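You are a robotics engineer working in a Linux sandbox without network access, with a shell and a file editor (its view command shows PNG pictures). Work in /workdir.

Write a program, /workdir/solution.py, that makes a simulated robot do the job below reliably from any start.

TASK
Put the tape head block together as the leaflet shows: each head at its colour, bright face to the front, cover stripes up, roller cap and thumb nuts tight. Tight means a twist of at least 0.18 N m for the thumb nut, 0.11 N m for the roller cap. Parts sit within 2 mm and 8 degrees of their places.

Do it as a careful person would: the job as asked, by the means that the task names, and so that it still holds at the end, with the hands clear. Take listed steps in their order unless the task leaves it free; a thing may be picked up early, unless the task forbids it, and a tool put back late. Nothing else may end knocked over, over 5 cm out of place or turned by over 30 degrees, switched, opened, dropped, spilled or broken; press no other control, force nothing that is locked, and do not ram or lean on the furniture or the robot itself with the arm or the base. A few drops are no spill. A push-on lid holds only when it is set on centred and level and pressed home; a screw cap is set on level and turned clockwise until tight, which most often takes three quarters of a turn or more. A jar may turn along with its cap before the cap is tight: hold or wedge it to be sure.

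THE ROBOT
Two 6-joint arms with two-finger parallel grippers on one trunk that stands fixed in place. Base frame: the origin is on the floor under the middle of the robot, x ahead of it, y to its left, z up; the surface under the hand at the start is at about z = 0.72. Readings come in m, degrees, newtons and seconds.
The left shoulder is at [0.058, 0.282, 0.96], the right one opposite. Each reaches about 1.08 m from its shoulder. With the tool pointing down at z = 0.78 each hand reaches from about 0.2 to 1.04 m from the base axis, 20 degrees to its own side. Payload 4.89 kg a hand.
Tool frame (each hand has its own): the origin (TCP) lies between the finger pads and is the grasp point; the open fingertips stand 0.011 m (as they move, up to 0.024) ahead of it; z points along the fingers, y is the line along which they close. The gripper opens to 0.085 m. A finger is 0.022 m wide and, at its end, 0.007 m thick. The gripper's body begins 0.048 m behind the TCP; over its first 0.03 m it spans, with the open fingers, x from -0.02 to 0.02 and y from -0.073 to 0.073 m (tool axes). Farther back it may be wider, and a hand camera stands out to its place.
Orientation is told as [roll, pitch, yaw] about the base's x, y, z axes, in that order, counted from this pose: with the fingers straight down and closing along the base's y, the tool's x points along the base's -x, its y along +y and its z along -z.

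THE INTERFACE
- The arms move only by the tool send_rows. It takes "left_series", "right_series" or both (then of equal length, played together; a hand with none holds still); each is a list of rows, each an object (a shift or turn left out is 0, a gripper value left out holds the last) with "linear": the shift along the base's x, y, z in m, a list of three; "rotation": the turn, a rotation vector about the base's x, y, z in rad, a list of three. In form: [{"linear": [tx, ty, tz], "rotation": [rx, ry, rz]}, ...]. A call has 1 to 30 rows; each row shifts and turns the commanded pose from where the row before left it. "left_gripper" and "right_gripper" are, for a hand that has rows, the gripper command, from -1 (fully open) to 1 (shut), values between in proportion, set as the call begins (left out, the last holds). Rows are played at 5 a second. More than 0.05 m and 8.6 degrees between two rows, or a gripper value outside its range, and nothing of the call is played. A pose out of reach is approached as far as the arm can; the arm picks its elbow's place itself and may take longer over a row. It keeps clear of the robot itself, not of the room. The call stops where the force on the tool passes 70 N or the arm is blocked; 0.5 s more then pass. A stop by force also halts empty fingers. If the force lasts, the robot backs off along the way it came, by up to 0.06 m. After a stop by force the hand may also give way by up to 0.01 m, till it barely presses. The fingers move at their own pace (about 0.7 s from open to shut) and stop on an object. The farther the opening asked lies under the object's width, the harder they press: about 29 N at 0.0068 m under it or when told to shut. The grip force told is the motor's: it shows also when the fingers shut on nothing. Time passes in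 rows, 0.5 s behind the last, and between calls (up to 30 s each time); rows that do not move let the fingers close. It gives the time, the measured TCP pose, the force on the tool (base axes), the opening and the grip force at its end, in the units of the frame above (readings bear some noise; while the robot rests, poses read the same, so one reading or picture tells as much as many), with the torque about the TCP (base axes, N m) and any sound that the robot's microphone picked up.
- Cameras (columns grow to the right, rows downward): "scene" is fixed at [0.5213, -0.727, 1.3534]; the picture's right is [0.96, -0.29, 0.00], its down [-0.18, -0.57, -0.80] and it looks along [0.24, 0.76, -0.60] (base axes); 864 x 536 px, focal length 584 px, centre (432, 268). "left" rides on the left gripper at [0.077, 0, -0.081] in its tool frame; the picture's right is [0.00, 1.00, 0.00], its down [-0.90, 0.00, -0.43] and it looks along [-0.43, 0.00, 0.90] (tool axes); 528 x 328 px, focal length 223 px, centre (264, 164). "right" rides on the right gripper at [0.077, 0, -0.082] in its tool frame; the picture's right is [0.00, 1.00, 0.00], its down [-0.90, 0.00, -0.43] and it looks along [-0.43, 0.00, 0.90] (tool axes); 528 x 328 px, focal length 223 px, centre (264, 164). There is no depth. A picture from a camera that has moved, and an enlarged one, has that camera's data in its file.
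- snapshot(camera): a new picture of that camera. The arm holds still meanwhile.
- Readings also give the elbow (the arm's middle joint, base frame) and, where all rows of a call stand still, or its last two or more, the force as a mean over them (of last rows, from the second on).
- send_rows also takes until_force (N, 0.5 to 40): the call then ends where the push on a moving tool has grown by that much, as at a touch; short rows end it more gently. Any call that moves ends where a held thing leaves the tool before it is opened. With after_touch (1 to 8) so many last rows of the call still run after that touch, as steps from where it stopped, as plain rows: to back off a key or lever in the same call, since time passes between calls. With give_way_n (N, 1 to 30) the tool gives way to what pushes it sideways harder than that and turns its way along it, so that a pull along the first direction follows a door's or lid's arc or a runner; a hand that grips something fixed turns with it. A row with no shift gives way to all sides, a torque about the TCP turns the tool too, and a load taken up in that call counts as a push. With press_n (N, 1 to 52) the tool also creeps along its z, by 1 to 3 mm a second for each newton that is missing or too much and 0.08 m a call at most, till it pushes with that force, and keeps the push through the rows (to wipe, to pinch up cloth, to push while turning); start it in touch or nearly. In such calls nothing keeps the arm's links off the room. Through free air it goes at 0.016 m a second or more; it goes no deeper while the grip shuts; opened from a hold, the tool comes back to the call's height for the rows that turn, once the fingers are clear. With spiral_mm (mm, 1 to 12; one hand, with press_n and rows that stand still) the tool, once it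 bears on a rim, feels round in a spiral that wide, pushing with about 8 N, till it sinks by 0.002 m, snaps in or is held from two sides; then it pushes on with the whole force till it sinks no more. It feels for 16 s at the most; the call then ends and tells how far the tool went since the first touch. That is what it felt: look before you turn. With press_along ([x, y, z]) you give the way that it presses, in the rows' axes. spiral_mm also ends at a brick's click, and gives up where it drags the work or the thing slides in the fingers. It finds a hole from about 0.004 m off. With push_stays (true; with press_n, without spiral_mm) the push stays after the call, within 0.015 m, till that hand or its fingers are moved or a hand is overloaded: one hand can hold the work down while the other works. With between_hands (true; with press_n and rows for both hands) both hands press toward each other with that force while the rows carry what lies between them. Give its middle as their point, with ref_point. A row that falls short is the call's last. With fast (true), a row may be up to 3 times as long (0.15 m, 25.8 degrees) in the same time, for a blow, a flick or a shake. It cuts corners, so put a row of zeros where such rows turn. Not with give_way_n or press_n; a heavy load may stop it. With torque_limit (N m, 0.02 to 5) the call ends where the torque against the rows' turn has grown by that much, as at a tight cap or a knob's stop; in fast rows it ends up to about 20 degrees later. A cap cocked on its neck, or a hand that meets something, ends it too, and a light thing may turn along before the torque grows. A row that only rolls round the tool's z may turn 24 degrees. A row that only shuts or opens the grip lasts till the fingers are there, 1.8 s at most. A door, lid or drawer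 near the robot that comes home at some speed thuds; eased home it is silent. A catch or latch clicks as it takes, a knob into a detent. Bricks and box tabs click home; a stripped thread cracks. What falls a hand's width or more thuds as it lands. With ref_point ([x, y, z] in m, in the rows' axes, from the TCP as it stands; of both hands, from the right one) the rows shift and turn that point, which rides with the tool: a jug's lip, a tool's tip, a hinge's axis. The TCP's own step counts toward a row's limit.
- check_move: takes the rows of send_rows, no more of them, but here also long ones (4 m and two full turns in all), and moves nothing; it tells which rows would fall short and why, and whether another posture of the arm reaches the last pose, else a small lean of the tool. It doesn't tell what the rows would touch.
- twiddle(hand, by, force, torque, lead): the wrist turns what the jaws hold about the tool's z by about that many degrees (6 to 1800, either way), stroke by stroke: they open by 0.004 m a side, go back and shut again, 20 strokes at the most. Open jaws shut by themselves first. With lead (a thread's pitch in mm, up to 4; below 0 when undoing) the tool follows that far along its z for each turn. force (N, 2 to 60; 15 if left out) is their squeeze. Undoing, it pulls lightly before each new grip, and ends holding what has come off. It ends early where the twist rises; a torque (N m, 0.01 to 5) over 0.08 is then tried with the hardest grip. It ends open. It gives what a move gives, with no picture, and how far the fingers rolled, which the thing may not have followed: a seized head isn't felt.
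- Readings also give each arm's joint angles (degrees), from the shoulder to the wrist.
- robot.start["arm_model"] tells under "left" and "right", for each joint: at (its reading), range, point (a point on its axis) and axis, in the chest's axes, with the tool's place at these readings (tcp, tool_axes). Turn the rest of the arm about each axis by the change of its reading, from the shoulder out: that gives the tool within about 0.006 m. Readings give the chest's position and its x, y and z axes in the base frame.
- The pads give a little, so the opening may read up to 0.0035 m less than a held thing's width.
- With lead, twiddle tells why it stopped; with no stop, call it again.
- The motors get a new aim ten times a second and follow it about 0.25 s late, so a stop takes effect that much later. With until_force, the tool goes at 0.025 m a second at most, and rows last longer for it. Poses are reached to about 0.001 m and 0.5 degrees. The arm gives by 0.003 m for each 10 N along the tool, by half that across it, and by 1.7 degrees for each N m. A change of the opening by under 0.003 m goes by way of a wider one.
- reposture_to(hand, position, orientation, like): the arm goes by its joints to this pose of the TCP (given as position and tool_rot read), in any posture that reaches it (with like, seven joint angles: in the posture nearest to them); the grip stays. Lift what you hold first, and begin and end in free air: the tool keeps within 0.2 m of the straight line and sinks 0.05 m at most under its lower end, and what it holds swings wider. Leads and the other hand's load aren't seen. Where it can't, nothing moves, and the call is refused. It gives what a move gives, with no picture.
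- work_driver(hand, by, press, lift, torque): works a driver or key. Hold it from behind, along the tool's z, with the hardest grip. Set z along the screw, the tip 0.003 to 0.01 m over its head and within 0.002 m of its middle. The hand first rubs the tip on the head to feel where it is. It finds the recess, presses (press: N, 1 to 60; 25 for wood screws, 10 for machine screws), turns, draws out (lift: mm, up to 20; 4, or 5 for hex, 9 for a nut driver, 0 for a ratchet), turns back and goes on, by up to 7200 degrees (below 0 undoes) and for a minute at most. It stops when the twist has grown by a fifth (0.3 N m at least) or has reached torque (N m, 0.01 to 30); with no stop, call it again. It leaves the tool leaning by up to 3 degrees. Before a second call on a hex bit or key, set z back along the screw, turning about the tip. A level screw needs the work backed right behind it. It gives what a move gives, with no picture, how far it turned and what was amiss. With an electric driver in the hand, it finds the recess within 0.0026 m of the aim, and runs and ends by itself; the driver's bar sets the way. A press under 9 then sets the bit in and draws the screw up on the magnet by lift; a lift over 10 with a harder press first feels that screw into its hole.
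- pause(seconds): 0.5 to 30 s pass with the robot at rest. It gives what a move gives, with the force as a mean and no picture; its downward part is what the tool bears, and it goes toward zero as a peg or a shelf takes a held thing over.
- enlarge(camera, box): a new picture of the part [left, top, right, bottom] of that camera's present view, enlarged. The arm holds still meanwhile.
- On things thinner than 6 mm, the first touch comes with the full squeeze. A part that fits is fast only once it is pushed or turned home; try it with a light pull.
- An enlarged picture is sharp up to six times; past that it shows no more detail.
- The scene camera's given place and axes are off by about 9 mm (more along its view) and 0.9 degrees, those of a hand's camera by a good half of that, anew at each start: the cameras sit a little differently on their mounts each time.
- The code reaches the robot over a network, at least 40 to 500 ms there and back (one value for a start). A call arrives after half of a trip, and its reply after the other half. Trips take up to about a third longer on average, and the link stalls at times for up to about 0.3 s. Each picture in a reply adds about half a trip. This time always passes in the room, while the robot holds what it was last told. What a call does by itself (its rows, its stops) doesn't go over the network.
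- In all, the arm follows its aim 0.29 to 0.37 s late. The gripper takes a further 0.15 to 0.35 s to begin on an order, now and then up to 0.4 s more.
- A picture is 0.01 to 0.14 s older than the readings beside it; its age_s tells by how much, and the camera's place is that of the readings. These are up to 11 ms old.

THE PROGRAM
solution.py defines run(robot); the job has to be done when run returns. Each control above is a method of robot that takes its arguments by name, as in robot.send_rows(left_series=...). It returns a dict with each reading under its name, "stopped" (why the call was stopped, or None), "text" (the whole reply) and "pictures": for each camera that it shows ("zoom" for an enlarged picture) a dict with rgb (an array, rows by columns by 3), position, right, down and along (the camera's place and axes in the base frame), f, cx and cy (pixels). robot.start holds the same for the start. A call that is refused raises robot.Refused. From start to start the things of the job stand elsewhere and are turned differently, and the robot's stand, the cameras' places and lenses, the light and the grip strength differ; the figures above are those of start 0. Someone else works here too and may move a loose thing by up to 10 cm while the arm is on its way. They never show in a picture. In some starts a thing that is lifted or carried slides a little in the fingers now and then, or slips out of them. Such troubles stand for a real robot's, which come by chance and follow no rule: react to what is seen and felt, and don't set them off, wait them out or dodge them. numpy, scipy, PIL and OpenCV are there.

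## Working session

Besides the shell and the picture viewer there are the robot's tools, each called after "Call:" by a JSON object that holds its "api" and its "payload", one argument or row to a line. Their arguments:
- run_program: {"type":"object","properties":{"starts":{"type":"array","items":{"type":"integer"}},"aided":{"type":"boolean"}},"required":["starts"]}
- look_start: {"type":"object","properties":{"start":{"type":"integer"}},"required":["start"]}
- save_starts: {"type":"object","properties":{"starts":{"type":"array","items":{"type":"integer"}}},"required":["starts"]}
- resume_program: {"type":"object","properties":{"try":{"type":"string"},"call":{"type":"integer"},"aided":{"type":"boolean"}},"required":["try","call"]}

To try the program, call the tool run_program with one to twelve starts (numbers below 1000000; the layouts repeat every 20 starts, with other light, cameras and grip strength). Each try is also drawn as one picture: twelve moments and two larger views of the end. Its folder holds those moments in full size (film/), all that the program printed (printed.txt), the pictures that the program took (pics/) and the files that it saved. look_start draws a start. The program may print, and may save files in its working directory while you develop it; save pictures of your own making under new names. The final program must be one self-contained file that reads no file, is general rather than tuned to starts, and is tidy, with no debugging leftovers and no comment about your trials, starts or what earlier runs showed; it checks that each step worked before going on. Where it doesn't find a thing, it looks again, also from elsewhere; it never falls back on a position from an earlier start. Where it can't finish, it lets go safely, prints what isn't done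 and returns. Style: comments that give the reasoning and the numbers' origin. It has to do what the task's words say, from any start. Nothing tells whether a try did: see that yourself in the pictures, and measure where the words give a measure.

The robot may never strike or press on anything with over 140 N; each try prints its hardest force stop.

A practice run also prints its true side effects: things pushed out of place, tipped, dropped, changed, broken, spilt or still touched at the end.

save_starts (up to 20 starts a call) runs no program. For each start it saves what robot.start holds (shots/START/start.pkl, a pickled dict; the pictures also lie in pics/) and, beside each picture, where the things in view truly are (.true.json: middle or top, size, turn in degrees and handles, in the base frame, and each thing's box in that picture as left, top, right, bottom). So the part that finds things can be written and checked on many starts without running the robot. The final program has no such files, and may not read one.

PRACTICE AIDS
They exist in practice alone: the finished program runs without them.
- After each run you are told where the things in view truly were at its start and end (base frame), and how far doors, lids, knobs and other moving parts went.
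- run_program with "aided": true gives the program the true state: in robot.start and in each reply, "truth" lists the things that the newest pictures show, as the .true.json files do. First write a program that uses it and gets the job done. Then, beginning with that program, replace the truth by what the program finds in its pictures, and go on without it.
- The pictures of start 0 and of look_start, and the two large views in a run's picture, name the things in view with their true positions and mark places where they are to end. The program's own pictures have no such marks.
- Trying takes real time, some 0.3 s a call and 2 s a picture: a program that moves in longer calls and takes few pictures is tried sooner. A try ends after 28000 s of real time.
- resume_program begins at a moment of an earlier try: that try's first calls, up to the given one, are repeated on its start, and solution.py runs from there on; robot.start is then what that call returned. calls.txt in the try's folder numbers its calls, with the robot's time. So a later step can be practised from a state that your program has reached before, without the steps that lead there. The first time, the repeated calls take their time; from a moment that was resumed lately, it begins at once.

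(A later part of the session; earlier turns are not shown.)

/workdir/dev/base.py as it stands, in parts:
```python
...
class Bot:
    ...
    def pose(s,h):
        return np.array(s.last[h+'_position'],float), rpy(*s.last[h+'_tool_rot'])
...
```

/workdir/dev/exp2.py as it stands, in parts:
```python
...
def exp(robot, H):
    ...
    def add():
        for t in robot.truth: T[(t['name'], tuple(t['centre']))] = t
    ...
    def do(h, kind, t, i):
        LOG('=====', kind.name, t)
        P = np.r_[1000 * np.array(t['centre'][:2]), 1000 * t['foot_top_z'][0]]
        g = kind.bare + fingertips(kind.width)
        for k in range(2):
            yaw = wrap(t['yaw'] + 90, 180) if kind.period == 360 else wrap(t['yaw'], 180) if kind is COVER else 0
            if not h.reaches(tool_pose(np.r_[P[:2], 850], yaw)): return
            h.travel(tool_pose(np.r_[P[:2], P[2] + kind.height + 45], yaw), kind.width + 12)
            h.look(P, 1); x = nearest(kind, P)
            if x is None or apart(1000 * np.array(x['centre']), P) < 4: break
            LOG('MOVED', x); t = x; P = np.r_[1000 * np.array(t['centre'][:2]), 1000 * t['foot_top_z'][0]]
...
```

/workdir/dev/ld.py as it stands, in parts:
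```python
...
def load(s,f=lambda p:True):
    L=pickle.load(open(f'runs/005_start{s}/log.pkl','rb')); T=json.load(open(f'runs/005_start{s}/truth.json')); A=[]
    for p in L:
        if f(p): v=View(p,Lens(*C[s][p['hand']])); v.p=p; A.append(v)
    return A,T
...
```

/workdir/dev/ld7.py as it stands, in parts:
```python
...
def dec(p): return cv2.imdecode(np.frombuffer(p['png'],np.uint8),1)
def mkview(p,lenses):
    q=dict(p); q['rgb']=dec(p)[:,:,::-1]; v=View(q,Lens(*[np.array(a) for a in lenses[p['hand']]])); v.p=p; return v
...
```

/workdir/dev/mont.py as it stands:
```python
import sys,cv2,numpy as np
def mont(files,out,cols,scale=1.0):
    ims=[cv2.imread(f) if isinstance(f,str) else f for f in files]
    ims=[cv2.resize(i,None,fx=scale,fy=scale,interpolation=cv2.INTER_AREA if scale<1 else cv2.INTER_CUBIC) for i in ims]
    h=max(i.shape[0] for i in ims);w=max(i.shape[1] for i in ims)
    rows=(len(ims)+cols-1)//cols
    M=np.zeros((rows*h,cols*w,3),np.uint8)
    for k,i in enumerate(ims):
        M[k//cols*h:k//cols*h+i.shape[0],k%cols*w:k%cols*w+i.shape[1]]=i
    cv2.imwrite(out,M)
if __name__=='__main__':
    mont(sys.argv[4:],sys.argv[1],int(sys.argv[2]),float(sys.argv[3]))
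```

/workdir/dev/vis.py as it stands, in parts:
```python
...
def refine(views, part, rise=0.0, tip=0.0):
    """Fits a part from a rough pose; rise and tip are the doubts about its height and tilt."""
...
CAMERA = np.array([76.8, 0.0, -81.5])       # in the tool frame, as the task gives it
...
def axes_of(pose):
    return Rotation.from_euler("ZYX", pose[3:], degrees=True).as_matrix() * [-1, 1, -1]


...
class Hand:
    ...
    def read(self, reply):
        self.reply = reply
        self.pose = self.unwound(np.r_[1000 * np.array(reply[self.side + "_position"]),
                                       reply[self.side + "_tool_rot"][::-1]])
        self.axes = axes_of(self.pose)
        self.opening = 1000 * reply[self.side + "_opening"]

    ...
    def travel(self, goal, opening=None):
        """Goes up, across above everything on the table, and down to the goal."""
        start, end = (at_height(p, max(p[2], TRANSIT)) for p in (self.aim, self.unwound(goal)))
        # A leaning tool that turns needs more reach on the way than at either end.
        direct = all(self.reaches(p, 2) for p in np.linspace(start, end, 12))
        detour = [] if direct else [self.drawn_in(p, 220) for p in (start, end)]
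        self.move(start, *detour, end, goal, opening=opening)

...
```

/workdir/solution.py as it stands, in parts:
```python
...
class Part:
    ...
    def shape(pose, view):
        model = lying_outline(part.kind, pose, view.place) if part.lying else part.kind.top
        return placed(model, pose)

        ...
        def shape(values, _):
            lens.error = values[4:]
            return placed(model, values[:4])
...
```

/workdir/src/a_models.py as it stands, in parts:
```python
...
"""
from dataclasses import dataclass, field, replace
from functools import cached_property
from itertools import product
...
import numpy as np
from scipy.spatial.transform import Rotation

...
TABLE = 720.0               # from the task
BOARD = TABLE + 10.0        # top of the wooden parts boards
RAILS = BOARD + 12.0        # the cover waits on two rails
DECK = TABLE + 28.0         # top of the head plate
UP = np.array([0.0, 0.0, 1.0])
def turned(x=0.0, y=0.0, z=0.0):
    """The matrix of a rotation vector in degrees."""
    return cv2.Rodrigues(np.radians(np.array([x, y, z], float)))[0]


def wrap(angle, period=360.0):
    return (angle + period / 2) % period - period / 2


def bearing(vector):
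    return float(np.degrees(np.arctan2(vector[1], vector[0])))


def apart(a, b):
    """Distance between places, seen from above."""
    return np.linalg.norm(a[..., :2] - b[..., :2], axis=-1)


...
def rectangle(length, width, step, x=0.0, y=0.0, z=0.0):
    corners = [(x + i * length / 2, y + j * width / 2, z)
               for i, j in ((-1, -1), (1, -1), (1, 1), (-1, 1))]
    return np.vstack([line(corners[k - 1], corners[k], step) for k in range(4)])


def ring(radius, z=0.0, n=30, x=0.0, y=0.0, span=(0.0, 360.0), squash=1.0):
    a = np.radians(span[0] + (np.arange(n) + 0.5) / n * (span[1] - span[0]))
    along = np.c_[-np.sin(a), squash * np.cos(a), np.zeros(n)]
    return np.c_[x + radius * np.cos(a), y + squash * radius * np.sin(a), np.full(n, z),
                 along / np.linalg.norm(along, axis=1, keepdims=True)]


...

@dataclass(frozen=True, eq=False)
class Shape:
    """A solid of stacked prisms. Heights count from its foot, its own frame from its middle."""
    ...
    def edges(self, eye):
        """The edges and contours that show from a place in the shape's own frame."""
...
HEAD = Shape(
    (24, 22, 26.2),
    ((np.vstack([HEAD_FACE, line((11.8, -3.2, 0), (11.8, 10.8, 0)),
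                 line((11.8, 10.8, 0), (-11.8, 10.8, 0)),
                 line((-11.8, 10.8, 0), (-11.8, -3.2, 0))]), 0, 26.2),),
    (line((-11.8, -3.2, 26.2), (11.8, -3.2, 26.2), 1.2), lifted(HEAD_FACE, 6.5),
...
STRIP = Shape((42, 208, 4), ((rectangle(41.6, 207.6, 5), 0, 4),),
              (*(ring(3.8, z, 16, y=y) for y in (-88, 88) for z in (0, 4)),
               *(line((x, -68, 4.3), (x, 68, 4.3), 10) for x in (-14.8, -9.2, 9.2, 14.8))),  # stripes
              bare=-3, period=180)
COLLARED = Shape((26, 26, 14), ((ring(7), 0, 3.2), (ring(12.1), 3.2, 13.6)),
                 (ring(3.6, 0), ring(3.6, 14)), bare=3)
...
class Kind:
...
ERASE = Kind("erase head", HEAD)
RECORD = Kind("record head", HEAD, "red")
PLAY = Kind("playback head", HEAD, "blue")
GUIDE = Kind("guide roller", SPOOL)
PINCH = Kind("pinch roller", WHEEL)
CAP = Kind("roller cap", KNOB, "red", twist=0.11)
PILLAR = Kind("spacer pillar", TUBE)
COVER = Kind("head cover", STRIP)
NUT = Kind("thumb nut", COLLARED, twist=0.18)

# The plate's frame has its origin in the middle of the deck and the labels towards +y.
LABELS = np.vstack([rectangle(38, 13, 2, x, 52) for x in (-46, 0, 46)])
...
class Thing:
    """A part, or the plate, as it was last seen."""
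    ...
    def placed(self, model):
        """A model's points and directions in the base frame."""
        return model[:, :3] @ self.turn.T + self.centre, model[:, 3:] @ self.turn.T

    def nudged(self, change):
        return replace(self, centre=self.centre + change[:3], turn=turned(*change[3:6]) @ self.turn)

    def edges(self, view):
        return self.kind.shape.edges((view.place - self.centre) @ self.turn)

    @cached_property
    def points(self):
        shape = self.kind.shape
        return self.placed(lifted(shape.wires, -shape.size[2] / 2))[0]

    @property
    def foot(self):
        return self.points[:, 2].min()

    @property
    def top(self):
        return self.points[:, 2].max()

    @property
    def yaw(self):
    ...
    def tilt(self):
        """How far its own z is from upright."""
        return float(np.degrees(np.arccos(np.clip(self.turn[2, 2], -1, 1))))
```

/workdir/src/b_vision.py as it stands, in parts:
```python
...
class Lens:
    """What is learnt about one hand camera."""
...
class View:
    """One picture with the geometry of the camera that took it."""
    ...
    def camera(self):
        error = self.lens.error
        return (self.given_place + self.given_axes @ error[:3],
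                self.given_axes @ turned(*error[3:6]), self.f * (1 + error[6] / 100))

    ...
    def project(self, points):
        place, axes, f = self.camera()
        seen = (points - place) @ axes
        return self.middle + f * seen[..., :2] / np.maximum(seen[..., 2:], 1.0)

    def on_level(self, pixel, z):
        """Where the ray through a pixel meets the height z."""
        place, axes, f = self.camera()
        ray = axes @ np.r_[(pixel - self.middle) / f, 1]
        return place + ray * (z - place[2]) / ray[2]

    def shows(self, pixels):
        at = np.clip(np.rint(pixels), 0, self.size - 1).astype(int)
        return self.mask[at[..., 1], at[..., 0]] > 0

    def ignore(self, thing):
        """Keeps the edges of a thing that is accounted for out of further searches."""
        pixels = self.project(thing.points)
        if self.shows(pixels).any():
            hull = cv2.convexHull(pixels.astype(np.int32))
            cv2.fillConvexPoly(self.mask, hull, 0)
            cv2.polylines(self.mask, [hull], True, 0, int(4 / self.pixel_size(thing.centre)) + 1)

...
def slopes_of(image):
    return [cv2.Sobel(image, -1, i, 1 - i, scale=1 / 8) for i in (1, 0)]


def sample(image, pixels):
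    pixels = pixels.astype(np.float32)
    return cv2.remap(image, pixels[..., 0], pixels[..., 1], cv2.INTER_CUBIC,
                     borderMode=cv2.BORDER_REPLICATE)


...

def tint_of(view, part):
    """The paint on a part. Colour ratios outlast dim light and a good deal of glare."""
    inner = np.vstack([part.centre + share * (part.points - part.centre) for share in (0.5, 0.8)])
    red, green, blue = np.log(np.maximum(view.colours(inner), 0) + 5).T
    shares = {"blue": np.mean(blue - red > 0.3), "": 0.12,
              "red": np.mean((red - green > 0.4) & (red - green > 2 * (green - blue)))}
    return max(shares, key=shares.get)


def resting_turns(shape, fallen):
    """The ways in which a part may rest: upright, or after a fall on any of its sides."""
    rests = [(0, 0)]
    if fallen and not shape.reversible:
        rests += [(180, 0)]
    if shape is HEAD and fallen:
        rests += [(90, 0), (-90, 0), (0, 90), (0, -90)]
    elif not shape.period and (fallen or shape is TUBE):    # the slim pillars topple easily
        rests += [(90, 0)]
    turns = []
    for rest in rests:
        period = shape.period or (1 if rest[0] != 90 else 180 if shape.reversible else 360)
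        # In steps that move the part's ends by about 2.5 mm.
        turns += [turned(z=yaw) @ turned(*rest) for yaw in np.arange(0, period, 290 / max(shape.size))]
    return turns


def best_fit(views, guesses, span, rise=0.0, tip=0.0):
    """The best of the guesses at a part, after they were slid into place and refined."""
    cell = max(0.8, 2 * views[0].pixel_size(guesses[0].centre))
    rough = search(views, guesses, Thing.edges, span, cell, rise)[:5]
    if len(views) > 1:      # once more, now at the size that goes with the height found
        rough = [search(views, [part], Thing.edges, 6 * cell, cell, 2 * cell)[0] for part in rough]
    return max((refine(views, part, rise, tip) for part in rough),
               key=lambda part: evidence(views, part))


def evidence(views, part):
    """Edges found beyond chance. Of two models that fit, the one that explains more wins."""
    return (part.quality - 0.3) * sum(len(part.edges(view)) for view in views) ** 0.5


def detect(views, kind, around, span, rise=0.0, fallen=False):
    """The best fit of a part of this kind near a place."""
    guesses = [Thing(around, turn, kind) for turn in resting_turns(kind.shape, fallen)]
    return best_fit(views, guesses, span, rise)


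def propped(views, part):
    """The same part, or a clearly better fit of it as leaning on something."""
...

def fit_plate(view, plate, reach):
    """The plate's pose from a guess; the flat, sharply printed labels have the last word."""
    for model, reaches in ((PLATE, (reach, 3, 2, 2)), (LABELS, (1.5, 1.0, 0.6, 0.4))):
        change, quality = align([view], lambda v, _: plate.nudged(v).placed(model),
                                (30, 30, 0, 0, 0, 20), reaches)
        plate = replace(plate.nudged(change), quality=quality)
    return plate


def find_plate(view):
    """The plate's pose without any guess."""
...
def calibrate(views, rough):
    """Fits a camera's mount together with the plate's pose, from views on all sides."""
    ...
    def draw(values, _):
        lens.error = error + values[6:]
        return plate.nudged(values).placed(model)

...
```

```bash
cd /workdir; cat >> src/b_vision.py <<'E'


def bare_table(view, plate):
    """Places on the table (n x 3) and how far around each of them it is bare."""
    x, y = np.meshgrid(np.arange(400, 900, 4.0), np.arange(-500, 500, 4.0))
    grid = np.dstack([x, y, 0 * x + TABLE])
    pixels = view.project(grid)
    # Logarithms make the limits hold in any light. Shadows are soft and change the hue little.
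    image = np.log(np.maximum(sample(view.rgb, pixels), 0) + 10)
    smooth = view.shows(pixels) & (np.linalg.norm(np.dstack(slopes_of(image)), axis=2) < 0.07)
    hue = image - image.mean(2, keepdims=True)
    beside_plate = smooth & (np.abs(np.abs((grid - plate.centre) @ plate.turn[:, 1]) - 100) < 25)
    usual = np.median(hue[beside_plate & (apart(grid, plate.centre) < 200)], 0)
    bare = smooth & (np.linalg.norm(hue - usual, axis=2) < 0.07) & ~on_plate(plate, grid)
    room = 4 * cv2.distanceTransform(np.pad(bare[1:-1, 1:-1], 1).astype(np.uint8), cv2.DIST_L2, 5)
    return grid.reshape(-1, 3), room.ravel()


def on_plate(plate, points, margin=0.0):
    return np.all(np.abs((points - plate.centre) @ plate.turn[:, :2]) < np.add((150, 65), margin), -1)
E
cat src/a_models.py src/b_vision.py src/c_hand.py > dev/vis.py
cat > /tmp/t.py <<'E'
import sys; sys.path.insert(0,'/workdir/dev')
from ld7 import *
A=[]
for d in sorted(glob.glob('runs/007_*')):
    P,C=pickle.load(open(d+'/pics.pkl','rb'))
    pl=[p['tag'][3] for p in P if p.get('tag',[0])[0]=='tile'][0]; plate=Thing(pl[:3],turned(z=pl[3]))
    c=[p for p in P if p['f']<250 and p['position'][2]>1.09]
    p=min(c,key=lambda p:abs(p['position'][0]-0.5)+0.3*abs(p['position'][1])); v=mkview(p,C)
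    g,r=bare_table(v,plate); im=dec(p)
    im=draw(v,g[(r>0)&(r<5)],1,im,(0,0,255),0); im=draw(v,g[r>=40],1,im,r=0); A.append(im)
mont(A,'/tmp/a.png',3,0.9)
E
python3 /tmp/t.py
```

```text
(no output)
```

View /tmp/a.png

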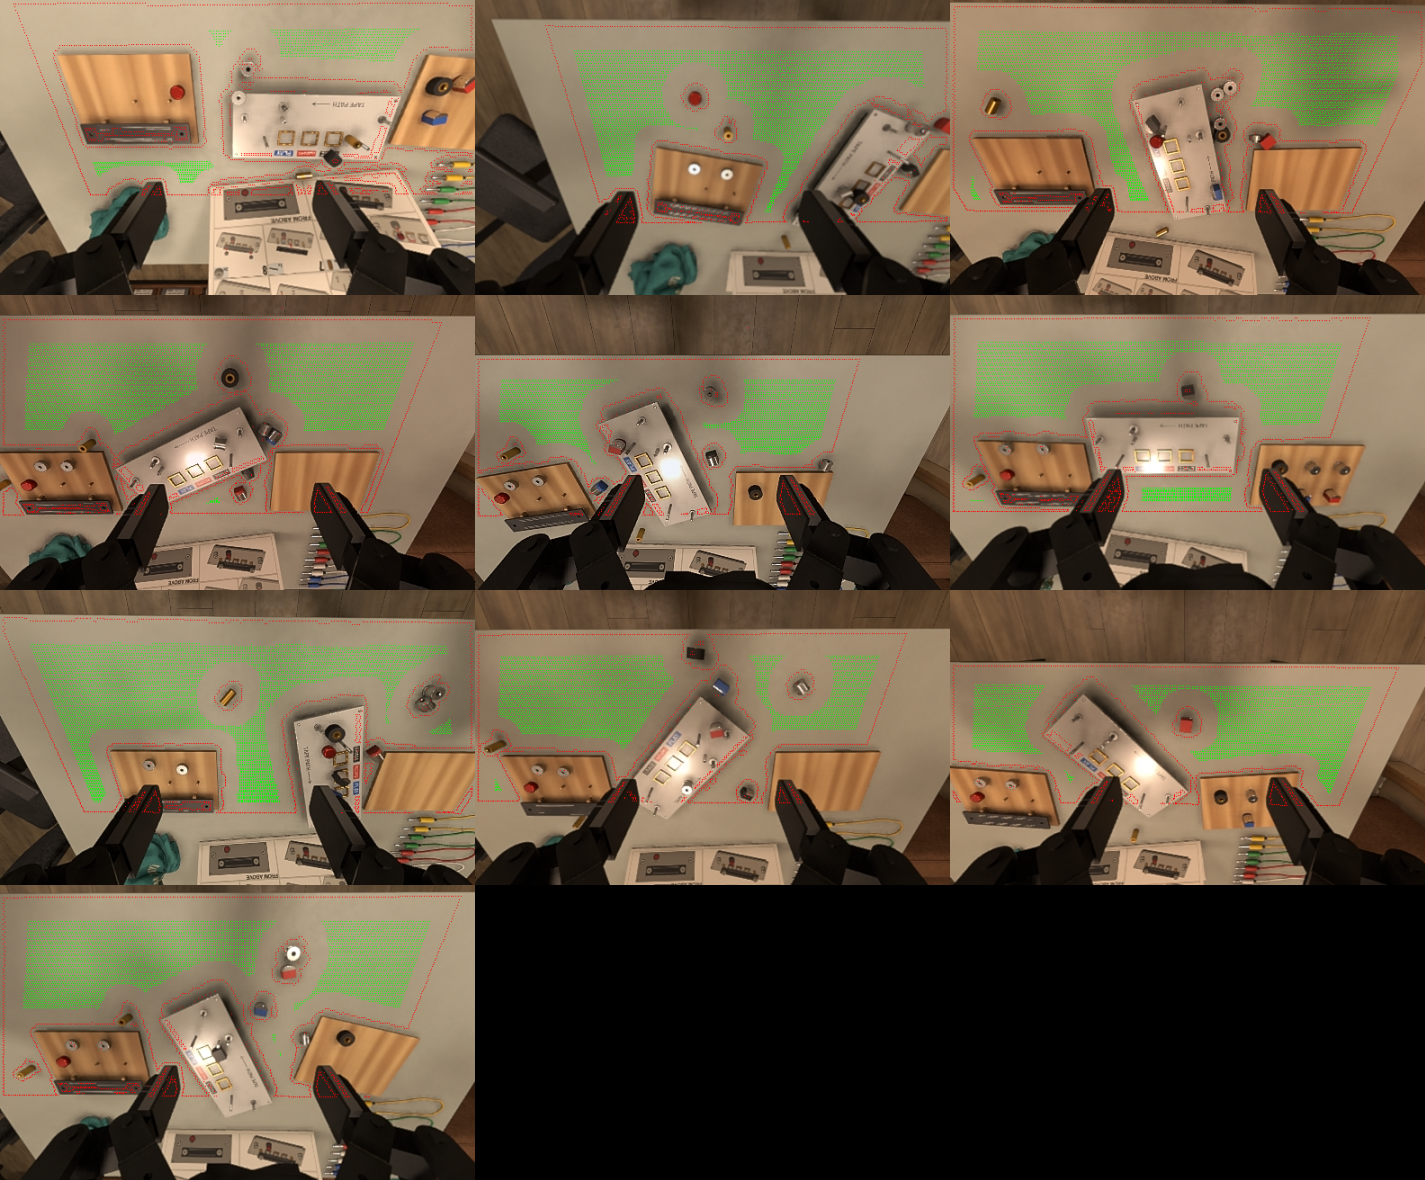

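```bash
cd /workdir; cat > dev/t_hand.py <<'E'
import sys; sys.path.insert(0,'/workdir/dev')
from ld7 import *
K={k.name:k for k in (ERASE,RECORD,PLAY,GUIDE,PINCH,CAP,PILLAR,COVER,NUT)}
R={};D=[];A=[]
for d in sorted(glob.glob('runs/007_*')):
    P,C=pickle.load(open(d+'/pics.pkl','rb'))
    for i,p in enumerate(P):
        tg=p.get('tag',[0])
        if tg[0] not in ('gripped','held') or not tg[2] or (d.endswith('13') and p['hand']=='right'): continue
        k=K[tg[1]]; t=tg[2]; pose=tg[3]; v=mkview(p,C); ax=axes_of(pose); c=1000*np.array(t['centre'])
        D.append(v.given_place-ax@CAMERA-pose[:3])
        if np.linalg.norm(c-pose[:3])>45 or t['tilt']>30: continue
        if tg[0]=='gripped':
            g=Thing(np.r_[pose[:2],1000*t['foot_top_z'][0]+k.shape.size[2]/2],turned(z=t['yaw']+(90 if k.shape.period else 0)),k)
            q=best_fit([v],[g,g.nudged([0,0,0,0,0,180])],3); ref=(q,pose)
            R.setdefault(k.name[-6:]+k.name[0],[]).append([q.quality,np.nan,np.nan,np.nan,np.nan])
        else:
            q0,p0=ref; T=ax@axes_of(p0).T; g=replace(q0,centre=pose[:3]+T@(q0.centre-p0[:3]),turn=T@q0.turn)
            if q0.kind is not k: continue
            q=best_fit([v],[g],3); e=(q.centre-g.centre)@ax
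            R[k.name[-6:]+k.name[0]][-1][1:]=[q.quality,e[0],e[1],wrap(q.yaw-g.yaw)*bool(k.shape.period)]
            if apart(q.centre,g.centre)>0.6 or q.quality<0.75*q0.quality: print(d[14:],i,k.name,q0.quality.__round__(2),q.quality.__round__(2),e,'true',(c-g.centre)@ax,t['tilt'])
            if d.endswith('start9'): A.append(draw(v,q.placed(q.edges(v))[0],1))
print(np.percentile(np.abs(D),[50,90,100],axis=0))
for n,r in R.items(): r=np.array(r); print(n,'q min',np.nanmin(r[:,:2],0),'med',np.nanmedian(r[:,:2],0),'|shift| med',np.nanmedian(np.abs(r[:,2:]),0))
mont(A,'/tmp/a.png',4,0.66)
E
python3 dev/t_hand.py
```

```text
1 17 erase head 0.44 0.43 [ 0.03 -3.33  0.01] true [ 1.26 -0.96 -0.81] 1
1 26 record head 0.49 0.43 [ 0.06 -0.92 -0.  ] true [ 1.99 -0.75 -0.3 ] 0
1 35 playback head 0.47 0.38 [-0.17  0.99 -0.  ] true [ 1.55  1.69 -0.78] 1
1 95 thumb nut 0.84 0.86 [-0.89 -0.08  0.  ] true [-0.23  0.12  0.2 ] 1
1 104 head cover 0.62 0.66 [-0.79 -0.05  0.  ] true [-0.31  0.61 -0.3 ] 0
10 26 record head 0.41 0.42 [-0.24 -1.11  0.  ] true [ 1.08 -1.15 -0.5 ] 0
10 35 playback head 0.45 0.38 [ 0.66 -0.24  0.  ] true [ 1.14 -3.68  1.6 ] 2
10 80 spacer pillar 0.46 0.46 [ 1.35 -2.8  -0.  ] true [ 4.24 -0.82 -0.1 ] 0
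10 98 thumb nut 0.85 0.87 [ 0.65 -0.78 -0.  ] true [ 0.11 -0.01 -0.11] 1
12 17 erase head 0.45 0.53 [-0.04 -2.17  0.01] true [ 1.61 -0.15 -0.4 ] 0
12 26 record head 0.47 0.4 [-0.38  1.45 -0.  ] true [ 1.34  1.12 -0.79] 0
12 35 playback head 0.43 0.44 [-0.31 -1.69 -0.  ] true [ 1.83 -1.55 -0.31] 0
12 45 guide roller 0.86 0.82 [ 0.6  -0.09  0.  ] true [ 0.8   0.16 -0.28] 1
12 73 roller cap 0.83 0.86 [0.68 0.31 0.  ] true [-0.18  1.03 -0.3 ] 0
12 82 spacer pillar 0.89 0.94 [-0.64  0.42  0.  ] true [-0.06  0.75  0.1 ] 0
12 91 spacer pillar 0.58 0.54 [-3.4   0.69  0.01] true [ 0.65  1.74 -0.3 ] 0
12 99 thumb nut 0.92 0.86 [0.53 0.28 0.  ] true [-0.22  0.82 -0.5 ] 2
12 108 thumb nut 0.92 0.92 [-1.27  0.62  0.01] true [-0.    1.07 -0.1 ] 1
12 117 head cover 0.66 0.71 [-0.43 -0.85 -0.  ] true [ 0.53  0.47 -1.  ] 0
13 17 erase head 0.5 0.46 [ 0.34  1.08 -0.  ] true [ 1.99 -0.09 -0.4 ] 0
13 26 record head 0.5 0.48 [ 0.9 -0.   0. ] true [1.87 1.83 0.1 ] 0
13 35 playback head 0.31 0.42 [ 0.63  0.78 -0.  ] true [ 2.3   2.28 -0.01] 0
14 17 erase head 0.48 0.51 [0.21 3.54 0.01] true [ 1.16 -0.92 -0.69] 0
14 26 record head 0.48 0.56 [-0.71 -0.13  0.  ] true [ 1.6   1.17 -0.89] 0
2 17 erase head 0.37 0.42 [-0.47 -0.56  0.  ] true [ 1.64  3.53 -0.4 ] 0
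2 34 playback head 0.49 0.38 [ 0.13  1.39 -0.01] true [ 2.31  0.89 -0.69] 0
2 61 pinch roller 0.79 0.85 [-0.13 -0.96 -0.  ] true [ 0.52 -0.77  0.  ] 1
2 70 roller cap 0.77 0.92 [ 0.48 -0.51 -0.  ] true [ 0.75 -1.5  -0.3 ] 0
2 79 spacer pillar 0.79 0.46 [-3.11  0.25  0.  ] true [ 0.89 -0.16 -0.01] 0
2 97 thumb nut 0.83 0.81 [-0.89  0.08  0.  ] true [-0.16 -0.61  0.1 ] 1
2 106 head cover 0.56 0.63 [ 0.52  0.67 -0.  ] true [ 0.12 -0.16 -1.  ] 0
3 17 erase head 0.42 0.49 [ 0.16 -1.12  0.  ] true [ 2.15 -0.65 -0.39] 0
3 26 record head 0.5 0.36 [ 1.18 -2.94 -0.  ] true [ 1.64  2.   -0.9 ] 0
3 35 playback head 0.48 0.23 [-1.41 -1.3  -0.01] true [ 0.99 -1.03 19.29] 20
3 44 guide roller 0.86 0.8 [1.02 0.23 0.  ] true [0.35 1.18 0.  ] 0
3 53 guide roller 0.83 0.88 [-0.64  0.2   0.  ] true [-0.17  0.6   0.1 ] 0
3 80 spacer pillar 0.94 0.44 [-3.32 -1.13 -0.02] true [-0.1  -0.11  0.39] 1
3 98 thumb nut 0.96 0.85 [-0.71 -0.18 -0.  ] true [-0.42 -0.37  0.  ] 1
3 107 thumb nut 0.87 0.82 [-0.01 -0.67 -0.  ] true [ 0.08 -0.15  0.3 ] 1
3 116 head cover 0.66 0.67 [-0.6  -0.49  0.  ] true [ 0.07  0.1  -0.8 ] 0
4 17 erase head 0.42 0.47 [ 0.08 -1.49 -0.  ] true [ 1.   -1.16 -0.2 ] 0
4 26 record head 0.46 0.41 [ 0.38 -1.05  0.  ] true [ 2.28 -1.48 -0.3 ] 0
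4 80 spacer pillar 0.96 0.64 [-3.49  0.33  0.  ] true [0.07 0.85 0.4 ] 1
4 99 head cover 0.66 0.69 [-0.37 -0.6   0.  ] true [ 0.2   0.01 -0.7 ] 0
8 17 erase head 0.4 0.38 [ 0.54 -2.3   0.  ] true [ 1.93  1.27 -0.8 ] 0
8 26 record head 0.41 0.46 [-0.32  3.25  0.01] true [ 2.13  1.34 -0.59] 0
8 35 playback head 0.37 0.38 [ 0.21 -0.69  0.  ] true [ 2.07 -1.58 -0.59] 0
8 56 pinch roller 0.86 0.86 [ 0.78  0.16 -0.  ] true [ 0.56  0.2  -0.4 ] 1
8 92 thumb nut 0.84 0.72 [-1.86 -0.17  0.  ] true [-0.31 -0.11 -2.6 ] 0
8 101 head cover 0.74 0.75 [-0.79 -0.24 -0.  ] true [-0.43  0.04 -0.69] 0
9 27 record head 0.47 0.4 [ 0.14 -1.86  0.  ] true [ 2.04 -0.23 -0.7 ] 0
9 36 playback head 0.48 0.48 [ 0.07 -1.86  0.  ] true [ 2.29  1.95 -0.71] 0
9 72 roller cap 0.81 0.89 [-0.63  0.29  0.  ] true [ 0.27  0.27 -0.5 ] 0
9 81 spacer pillar 0.97 0.52 [-2.41 -3.02 -0.01] true [ 0.73 -0.02  0.1 ] 0
9 117 head cover 0.61 0.67 [-0.78  0.06  0.  ] true [-0.11 -0.28  0.1 ] 0
[[0.15 0.16 0.4 ]
 [0.37 0.45 0.6 ]
 [0.7  0.85 0.8 ]]
e heade q min [0.37 0.38] med [0.45 0.47] |shift| med [0.18 1.31 1.64]
d headr q min [0.41 0.36] med [0.47 0.42] |shift| med [0.38 1.11 2.25]
k headp q min [0.31 0.23] med [0.46 0.4 ] |shift| med [0.3  0.88 3.5 ]
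rollerg q min [0.78 0.68] med [0.83 0.81] |shift| med [0.21 0.15 0.  ]
rollerp q min [0.62 0.74] med [0.86 0.85] |shift| med [0.22 0.19 0.  ]
er capr q min [0.77 0.8 ] med [0.83 0.89] |shift| med [0.34 0.25 0.  ]
pillars q min [0.46 0.44] med [0.91 0.76] |shift| med [0.64 0.36 0.  ]
mb nutt q min [0.79 0.71] med [0.86 0.84] |shift| med [0.31 0.18 0.  ]
 coverh q min [0.56 0.63] med [0.66 0.67] |shift| med [0.52 0.24 0.07]
```

View /tmp/a.png

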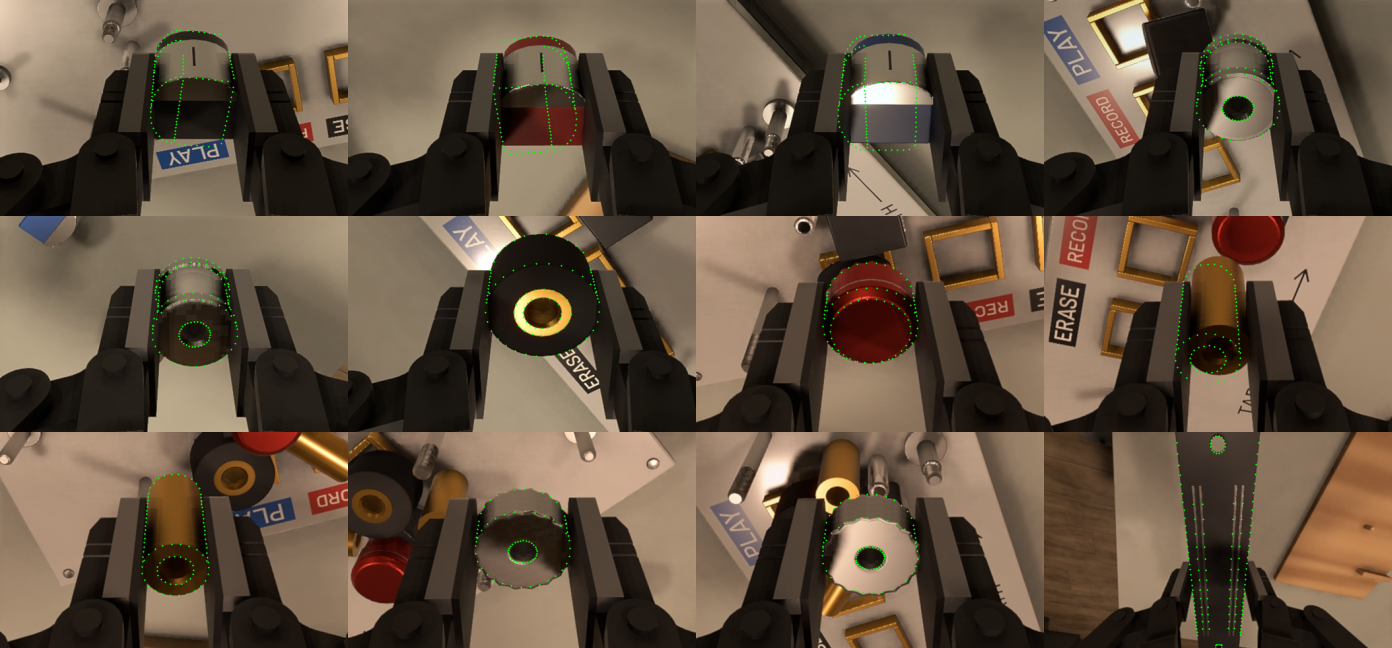

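```bash
cd /workdir; python3 - <<'E'
s=open('dev/t_hand.py').read()
s=s.replace("(90 if k.shape.period else 0)","(90 if k is COVER else 0)").replace("q=best_fit([v],[g,g.nudged([0,0,0,0,0,180])],3)","q=max((refine([v],g.nudged([0,0,0,0,0,a])) for a in (0,180)),key=lambda q:q.quality)").replace("best_fit([v],[g],3)","refine([v],g)")
s=s.replace("        if np.linalg.norm(c-pose","        pose=np.r_[v.given_place-ax@CAMERA,pose[3:]]\n        if np.linalg.norm(c-pose").replace(">0.6 or",">0.4 or")
open('dev/t_hand.py','w').write(s)
E
python3 dev/t_hand.py; python3 - <<'E'
import pickle,numpy as np,sys
sys.path.insert(0,'/workdir/dev')
from vis import *
np.set_printoptions(suppress=True,precision=2)
for s in range(0,20,3):
    S=pickle.load(open(f'/workdir/shots/{s}/start.pkl','rb')); o=[]
    for h in ('left','right'):
        pose=np.r_[1000*np.array(S[h+'_position']),S[h+'_tool_rot'][::-1]]; p=S['pictures'][h]
        o.append(1000*np.array(p['position'])-pose[:3]-axes_of(pose)@CAMERA)
    print(s,*o,p['position'],p['along'])
E
```

```text
1 63 roller cap 0.94 0.93 [ 0.5   0.02 -0.  ] true [0.11 0.62 0.17] 1
1 95 thumb nut 0.8 0.86 [-0.56  0.35  0.  ] true [-0.08  0.55  0.47] 1
10 26 record head 0.91 0.86 [ 0.03  0.4  -0.  ] true [ 0.07 -0.2  -0.4 ] 0
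10 35 playback head 0.94 0.71 [2.12 0.24 0.  ] true [-0.09  0.61  1.73] 2
10 98 thumb nut 0.82 0.84 [ 0.37 -0.17 -0.  ] true [-0.16  0.68 -0.08] 1
12 35 playback head 0.89 0.9 [-0.48  0.31  0.  ] true [ 0.44  0.7  -0.27] 0
12 55 guide roller 0.81 0.83 [-0.52  0.08  0.  ] true [ 0.06  0.61 -0.07] 0
12 108 thumb nut 0.85 0.89 [-0.55  0.3   0.  ] true [ 0.7   0.73 -0.06] 1
12 117 head cover 0.66 0.74 [-0.53 -0.15 -0.  ] true [ 0.42  1.15 -0.83] 0
13 17 erase head 0.89 0.87 [ 0.07 -0.44  0.  ] true [ 0.38 -0.34 -0.2 ] 0
14 89 thumb nut 0.87 0.96 [-0.35 -0.24 -0.  ] true [ 0.86 -0.7  -0.63] 1
14 98 thumb nut 0.87 0.96 [-0.42 -0.13 -0.  ] true [-0.13 -0.85  0.46] 1
2 61 pinch roller 0.81 0.85 [-0.03 -0.4  -0.  ] true [ 0.48 -0.22  0.2 ] 1
2 79 spacer pillar 0.82 0.96 [ 0.4  -0.18 -0.  ] true [ 0.46 -0.31  0.26] 0
2 97 thumb nut 0.83 0.87 [-0.53  0.19  0.  ] true [ 0.18 -0.51  0.2 ] 1
3 35 playback head 0.91 0.24 [-1.68  0.3  -0.  ] true [-0.79  0.34 19.63] 20
3 116 head cover 0.66 0.67 [-0.62 -0.07  0.  ] true [ 0.05  0.52 -0.76] 0
4 17 erase head 0.87 0.91 [-0.42  0.03  0.  ] true [-0.57 -0.18 -0.1 ] 0
4 99 head cover 0.66 0.69 [-0.79  0.16  0.  ] true [-0.22  0.77 -0.71] 0
8 17 erase head 0.9 0.84 [-0.19 -0.37 -0.  ] true [ 0.5  -0.05 -0.46] 0
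8 65 roller cap 0.83 0.84 [-0.43  0.01  0.  ] true [-0.38  0.25  0.1 ] 1
8 92 thumb nut 0.84 0.71 [-1.66  0.02 -0.  ] true [-0.11  0.09 -2.6 ] 0
8 101 head cover 0.74 0.74 [-0.78  0.01 -0.  ] true [-0.48  0.29 -0.97] 0
9 72 roller cap 0.83 0.89 [-0.47 -0.06 -0.  ] true [ 0.14 -0.11 -0.14] 0
9 99 thumb nut 0.85 0.79 [ 0.09  0.41 -0.  ] true [0.39 0.82 0.3 ] 1
9 117 head cover 0.61 0.67 [-0.68  0.    0.  ] true [ 0.   -0.33  0.1 ] 0
[[0.15 0.16 0.4 ]
 [0.37 0.45 0.6 ]
 [0.7  0.85 0.8 ]]
e heade q min [0.8  0.78] med [0.91 0.88] |shift| med [0.08 0.08 0.45]
d headr q min [0.82 0.86] med [0.92 0.94] |shift| med [0.03 0.16 0.47]
k headp q min [0.46 0.24] med [0.9  0.83] |shift| med [0.18 0.27 0.56]
rollerg q min [0.79 0.71] med [0.83 0.83] |shift| med [0.07 0.08 0.  ]
rollerp q min [0.62 0.73] med [0.85 0.85] |shift| med [0.12 0.09 0.  ]
er capr q min [0.76 0.77] med [0.83 0.89] |shift| med [0.38 0.07 0.  ]
pillars q min [0.71 0.77] med [0.92 0.92] |shift| med [0.26 0.14 0.  ]
mb nutt q min [0.79 0.71] med [0.85 0.86] |shift| med [0.22 0.15 0.  ]
 coverh q min [0.56 0.62] med [0.66 0.67] |shift| med [0.53 0.07 0.07]
0 [ 1.4 -0.6 -0.7] [0.1 0.1 0.6] [ 0.51 -0.23  1.15] [ 0.43 -0.   -0.9 ]
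3 [-0.5 -0.9 -0.3] [-0.1 -0.1  0.5] [ 0.49 -0.18  1.1 ] [ 0.43 -0.   -0.9 ]
6 [ 0.3  1.8 -0.6] [-0.   0.1  0.5] [ 0.59 -0.29  1.06] [ 0.43 -0.   -0.9 ]
9 [ 0.9  1.5 -0.6] [-0.2  -0.03  0.4 ] [ 0.47 -0.13  1.11] [ 0.43 -0.   -0.9 ]
12 [ 0.9  0.7 -0.2] [0.  0.4 0.4] [ 0.61 -0.29  1.08] [ 0.43 -0.   -0.9 ]
15 [ 0.6  1.2 -0.8] [-0.1  -0.03  0.4 ] [ 0.45 -0.19  1.12] [ 0.43 -0.   -0.9 ]
18 [-1.9 -0.7 -0.4] [0.  0.2 0.2] [ 0.54 -0.32  1.13] [ 0.43  0.   -0.9 ]
```

```bash
cd /workdir; python3 - <<'E'
s=open('src/a_models.py').read()
s=s.replace('''from dataclasses import dataclass, field, replace
''','''from collections import Counter
from dataclasses import dataclass, field, replace
''').replace('''from scipy.spatial.transform''','''from scipy.interpolate import RegularGridInterpolator
from scipy.spatial.transform''')
s=s.replace('''NUT = Kind("thumb nut", COLLARED, twist=0.18)
''','''NUT = Kind("thumb nut", COLLARED, twist=0.18)
KINDS = (ERASE, RECORD, PLAY, GUIDE, PINCH, CAP, PILLAR, COVER, NUT)
''')
a=s.index("# The plate's frame has"); b=s.index('@dataclass(frozen=True, eq=False)\nclass Thing')
s=s[:a]+'\n'+s[b:]
a=s.index('    @property\n    def top'); b=s.index('    @property\n    def yaw')
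s=s[:a]+s[b:]
a=s.index('        """How far its own z is from upright."""')
s=s[:a]+'''        """How far it is from upright."""
        upward = abs(self.turn[2, 2]) if self.kind.shape.reversible else self.turn[2, 2]
        return float(np.degrees(np.arccos(np.clip(upward, -1, 1))))

    @property
    def looks_round(self):
        return not self.kind.shape.period and abs(self.turn[2, 2]) > 0.7

    def standing_at(self, place):
        return replace(self, centre=place + UP * (self.centre[2] - self.foot))

    def levelled(self):
        """The pose that it falls into on level ground."""
        nearest = np.abs(self.turn[2]).argmax()
        axis = np.cross(self.turn[:, nearest] * np.sign(self.turn[2, nearest]), UP)
        sine = np.linalg.norm(axis) + 1e-9
        return self.nudged(np.r_[0, 0, 0, axis / sine * np.degrees(np.arcsin(sine))])


# The plate's frame has its origin in the middle of the deck and the labels towards +y.
LABELS = np.vstack([rectangle(38, 13, 2, x, 52) for x in (-46, 0, 46)])
PLATE = np.vstack([LABELS[::2], rectangle(299, 129, 6)])


def on_plate(plate, points, margin=0.0):
    aside = np.abs((points - plate.centre) @ plate.turn[:, :2])
    return np.all(aside < np.add((150, 65), margin), axis=-1)


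@dataclass(frozen=True, eq=False)
class Seat:
    """A part's place, in the plate's frame."""
    kind: Kind
    x: float
    y: float
    foot: float
    entry: float            # top of the frame or pin that the part is lowered onto
    thread: float = 0.0     # how far it is screwed down, at 1 mm a turn
    yaw: float = 0.0

    def filled(self, plate):
        """The part as it sits in this seat."""
        centre = [self.x, self.y, self.foot + self.kind.shape.size[2] / 2]
        return Thing(plate.centre + plate.turn @ centre, plate.turn @ turned(z=self.yaw), self.kind)

    def holds(self, plate, part):
        """The task's 2 mm and 8 degrees; heights are seen less sharply, but also felt."""
        goal, period = self.filled(plate), self.kind.shape.period
        return (apart(part.centre, goal.centre) < 2 and abs(part.foot - goal.foot) < 3
                and part.tilt < 8 and (not period or abs(wrap(part.yaw - goal.yaw, period)) < 8))


SEATS = (       # in the leaflet's order
    Seat(ERASE, -46, 18, 0, 6), Seat(RECORD, 0, 18, 0, 6), Seat(PLAY, 46, 18, 0, 6),
    Seat(GUIDE, -128, -22, 3, 27.5), Seat(GUIDE, 128, -22, 3, 27.5),
    Seat(PINCH, 58, -42.7, 3, 29.5), Seat(CAP, 58, -42.7, 22, 29.5, thread=4),
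    Seat(PILLAR, -88, 18, 0, 48), Seat(PILLAR, 88, 18, 0, 48), Seat(COVER, 0, 18, 32, 48, yaw=90),
    Seat(NUT, -88, 18, 37, 48, thread=6), Seat(NUT, 88, 18, 37, 48, thread=6))

FIXTURES = np.vstack([      # the tops of the deck, the head frames, the pins and the capstan
    *(rectangle(300, width, 8) for width in range(130, 0, -16)),
    *(rectangle(31, 29, 3, s.x, s.y, s.entry) for s in SEATS if s.kind.shape is HEAD),
    *(ring(3.5, s.entry, 8, s.x, s.y) for s in SEATS if s.kind in (GUIDE, PINCH, PILLAR)),
    ring(4, 24, 8, 58, -21)])
'''
open('src/a_models.py','w').write(s)

s=open('src/b_vision.py').read()
a=s.index('def tint_of'); b=s.index('def resting_turns')
s=s[:a]+'''def tint_of(views, part):
    """The paint on a part. Colour ratios outlast dim light and a good deal of glare."""
    inner = np.vstack([part.centre + share * (part.points - part.centre) for share in (0.5, 0.8)])
    colours = np.vstack([view.colours(inner) for view in views])
    red, green, blue = np.log(np.maximum(colours, 0) + 5).T
    # Even with its bright face up, a head shows its paint on a fifth of these points.
    shares = {"blue": np.mean(blue - red > 0.3), "": 0.17,
              "red": np.mean((red - green > 0.4) & (red - green > 2 * (green - blue)))}
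    return max(shares, key=shares.get)


'''+s[b:]
s=s.replace("for part in rough),\n               key=lambda part: evidence","for part in rough + guesses[:1]),\n               key=lambda part: evidence")
s=s.replace('''def fit_plate(''','''def identify(views, kind, around, span, fallen):
    """The part of this kind's shape that two views show near a place, or None.

    A true fit finds 70 to 100 per cent of its edges, fewer if the part leans on something or
    is partly hidden. A wrong shape may get as far as that, but the right one then does better.
    """
    part = detect(views, kind, around, span, span, fallen)
    if fallen and part.quality < 0.72:
        part = propped(views, part)
    tint = tint_of(views, part)
    painted = {other.shape: other for other in KINDS if other.tint == tint}
    if part.quality < 0.58 or kind.shape not in painted:
        return None
    for shape in set(painted) - {kind.shape, STRIP}:
        rival = detect(views, painted[shape], part.centre, 6, 6, fallen)
        if (kind is not COVER and np.linalg.norm(rival.centre - part.centre) < 12
                and evidence(views, rival) > evidence(views, part)):
            return None
    return replace(part, kind=painted[kind.shape])


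def fit_plate(''')
a=s.index('def bare_table')
s=s[:a]+'''def bare_table(view, plate):
    """A function that tells, for places (x, y), how far around them the table is bare."""
    x, y = np.arange(400, 900, 4.0), np.arange(-500, 500, 4.0)
    grid = np.stack(np.broadcast_arrays(x[:, None], y, TABLE), axis=2)
    pixels = view.project(grid)
    # Logarithms make the limits hold in any light. Shadows are soft and change the hue little.
    image = np.log(np.maximum(sample(view.rgb, pixels), 0) + 10)
    hue = image - image.mean(2, keepdims=True)
    bare = view.shows(pixels) & ~on_plate(plate, grid)
    bare &= np.linalg.norm(np.dstack(slopes_of(image)), axis=2) < 0.07
    usual = np.median(hue[bare & on_plate(plate, grid, 60)], 0)
    bare &= np.linalg.norm(hue - usual, axis=2) < 0.07
    room = 4 * cv2.distanceTransform(np.pad(bare[1:-1, 1:-1], 1).astype(np.uint8), cv2.DIST_L2, 5)
    return RegularGridInterpolator((x, y), room.astype(float), bounds_error=False, fill_value=0)
'''
open('src/b_vision.py','w').write(s)
E
cat > src/c_hand.py <<'E'


# ------------------------------------------------------------------------------------------
# Hands. A tool pose is (x, y, z, yaw, lean, roll). The lean is a turn about the line along
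# which the fingers close, so an upright part can be gripped at any lean.
# ------------------------------------------------------------------------------------------

CAMERA = np.array([76.8, 0.0, -81.5])       # in the tool frame, as the task gives it
CAMERA_AXES = np.array([[0, 1, 0], [-0.903, 0, -0.43], [-0.43, 0, 0.903]]).T
PICTURE = np.array([528, 328])
TRANSIT = DECK + 102    # the longest part hangs 40 under the TCP and clears the studs by 14
LOOKOUT = TABLE + 310   # the fingertips pass over the leaflet, which stands 266 high


class Setback(Exception):
    """A step did not go as it should; the text says what was seen or felt."""


def tool_pose(place, yaw, lean=0.0):
    return np.r_[place[:3], yaw, lean, 0.0]


def axes_of(pose):
    return turned(z=pose[3]) @ turned(y=pose[4]) @ turned(x=pose[5]) * [-1, 1, -1]


def at_height(pose, z):
    return np.r_[pose[:2], z, pose[3:]]


def raised(pose, by):
    return at_height(pose, pose[2] + by)


def carried(pose, before, after):
    """Where a tool pose ends if it goes along with a thing."""
    turn = after.turn @ before.turn.T
    angles = Rotation.from_matrix(turn @ axes_of(pose) * [-1, 1, -1]).as_euler("ZYX", degrees=True)
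    return np.r_[after.centre + turn @ (pose[:3] - before.centre), angles]


def fingertips(opening):
    """How far the tips stand ahead of the TCP: 24 shut and 11 open, on an arc between."""
    return 24 - 13 * (opening / 85) ** 2.5


class Hand:
    """One arm with its gripper and camera."""

    def __init__(self, robot, side):
        self.robot, self.side = robot, side
        self.sign = 1 if side == "left" else -1
        self.shoulder = np.array([60.0, 420.0 * self.sign, 960.0])  # on the first joint's axis
        self.load = None                # the grip in which it holds a part
        self.read(robot.start)
        self.aim = self.pose.copy()     # rows count from the commanded pose, which is not told
        picture = robot.start["pictures"][side]
        self.focal = picture["f"]
        offset = 1000 * np.asarray(picture["position"]) - self.pose[:3] - self.axes @ CAMERA
        self.lens = Lens(offset * [1, 1, 0])

    def read(self, reply):
        self.pose = self.unwound(np.r_[1000 * np.array(reply[self.side + "_position"]),
                                       reply[self.side + "_tool_rot"][::-1]])
        self.axes = axes_of(self.pose)
        self.opening = 1000 * reply[self.side + "_opening"]

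    def arm(self, pose):
        """The arm's heading, its stretch and the turn of its last joint at a tool pose.

        The link lengths are those of the robot's arm model: the wrist's axes cross 242 behind
        the TCP, 134.5 beside the plane of the arm and 100 from the forearm's end.
        """
        x, _, z = axes_of(pose).T
        wrist = pose[:3] - 242 * z - self.shoulder
        heading = np.arctan2(wrist[1], wrist[0]) + self.sign * np.arcsin(
            134.5 / max(np.hypot(*wrist[:2]), 134.5))
        link = np.cross(z, [-np.sin(heading), np.cos(heading), 0])
        link /= np.linalg.norm(link)
        end = wrist - 100 * link
        stretch = np.hypot(end[:2] @ [np.cos(heading), np.sin(heading)], end[2])
        turn = np.arctan2(z @ np.cross(link, x), -link @ x)
        return np.degrees(heading), stretch, np.degrees(turn)

    def unwound(self, pose):
        """The same pose with its yaw counted the way that the last joint has to turn."""
        heading, _, turn = self.arm(pose)
        return np.r_[pose[:3], heading + turn + wrap(pose[3] - heading - turn), pose[4:]]

    def strain(self, pose, margin=8):
        """How awkward a pose is: about 0 to 30, or infinite if the arm should not go there.

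        The arm is straight at 817 mm and its last joint ends at 175 degrees. A tool that leans
        far out of the arm's plane lines up two wrist joints, and the arm may then change its
        posture. Least strain means: fingers down, camera towards the robot, on the own side.
        """
        heading, stretch, turn = self.arm(pose)
        askew = abs(pose[4] * np.sin(np.radians(pose[3] - heading)))
        across = -self.sign * pose[1]
        if stretch > 817 - margin or abs(turn) > 175 - margin or askew > 35 or across > 330:
            return np.inf
        return (turn / 50) ** 2 + (abs(pose[4]) + askew) / 3 + max(across, 0) / 50

    def drawn_in(self, pose, by):
        inward = (self.shoulder - pose[:3])[:2]
        return np.r_[pose[:2] + by * inward / np.linalg.norm(inward), pose[2:]]

    def rows(self, goals):
        rows = []
        for goal in goals:
            change = self.unwound(goal) - self.aim
            # A row may be 50 mm and 8.6 degrees long.
            count = int(max(np.linalg.norm(change[:3]) / 45, np.linalg.norm(change[3:]) / 8)) + 1
            for _ in range(count):
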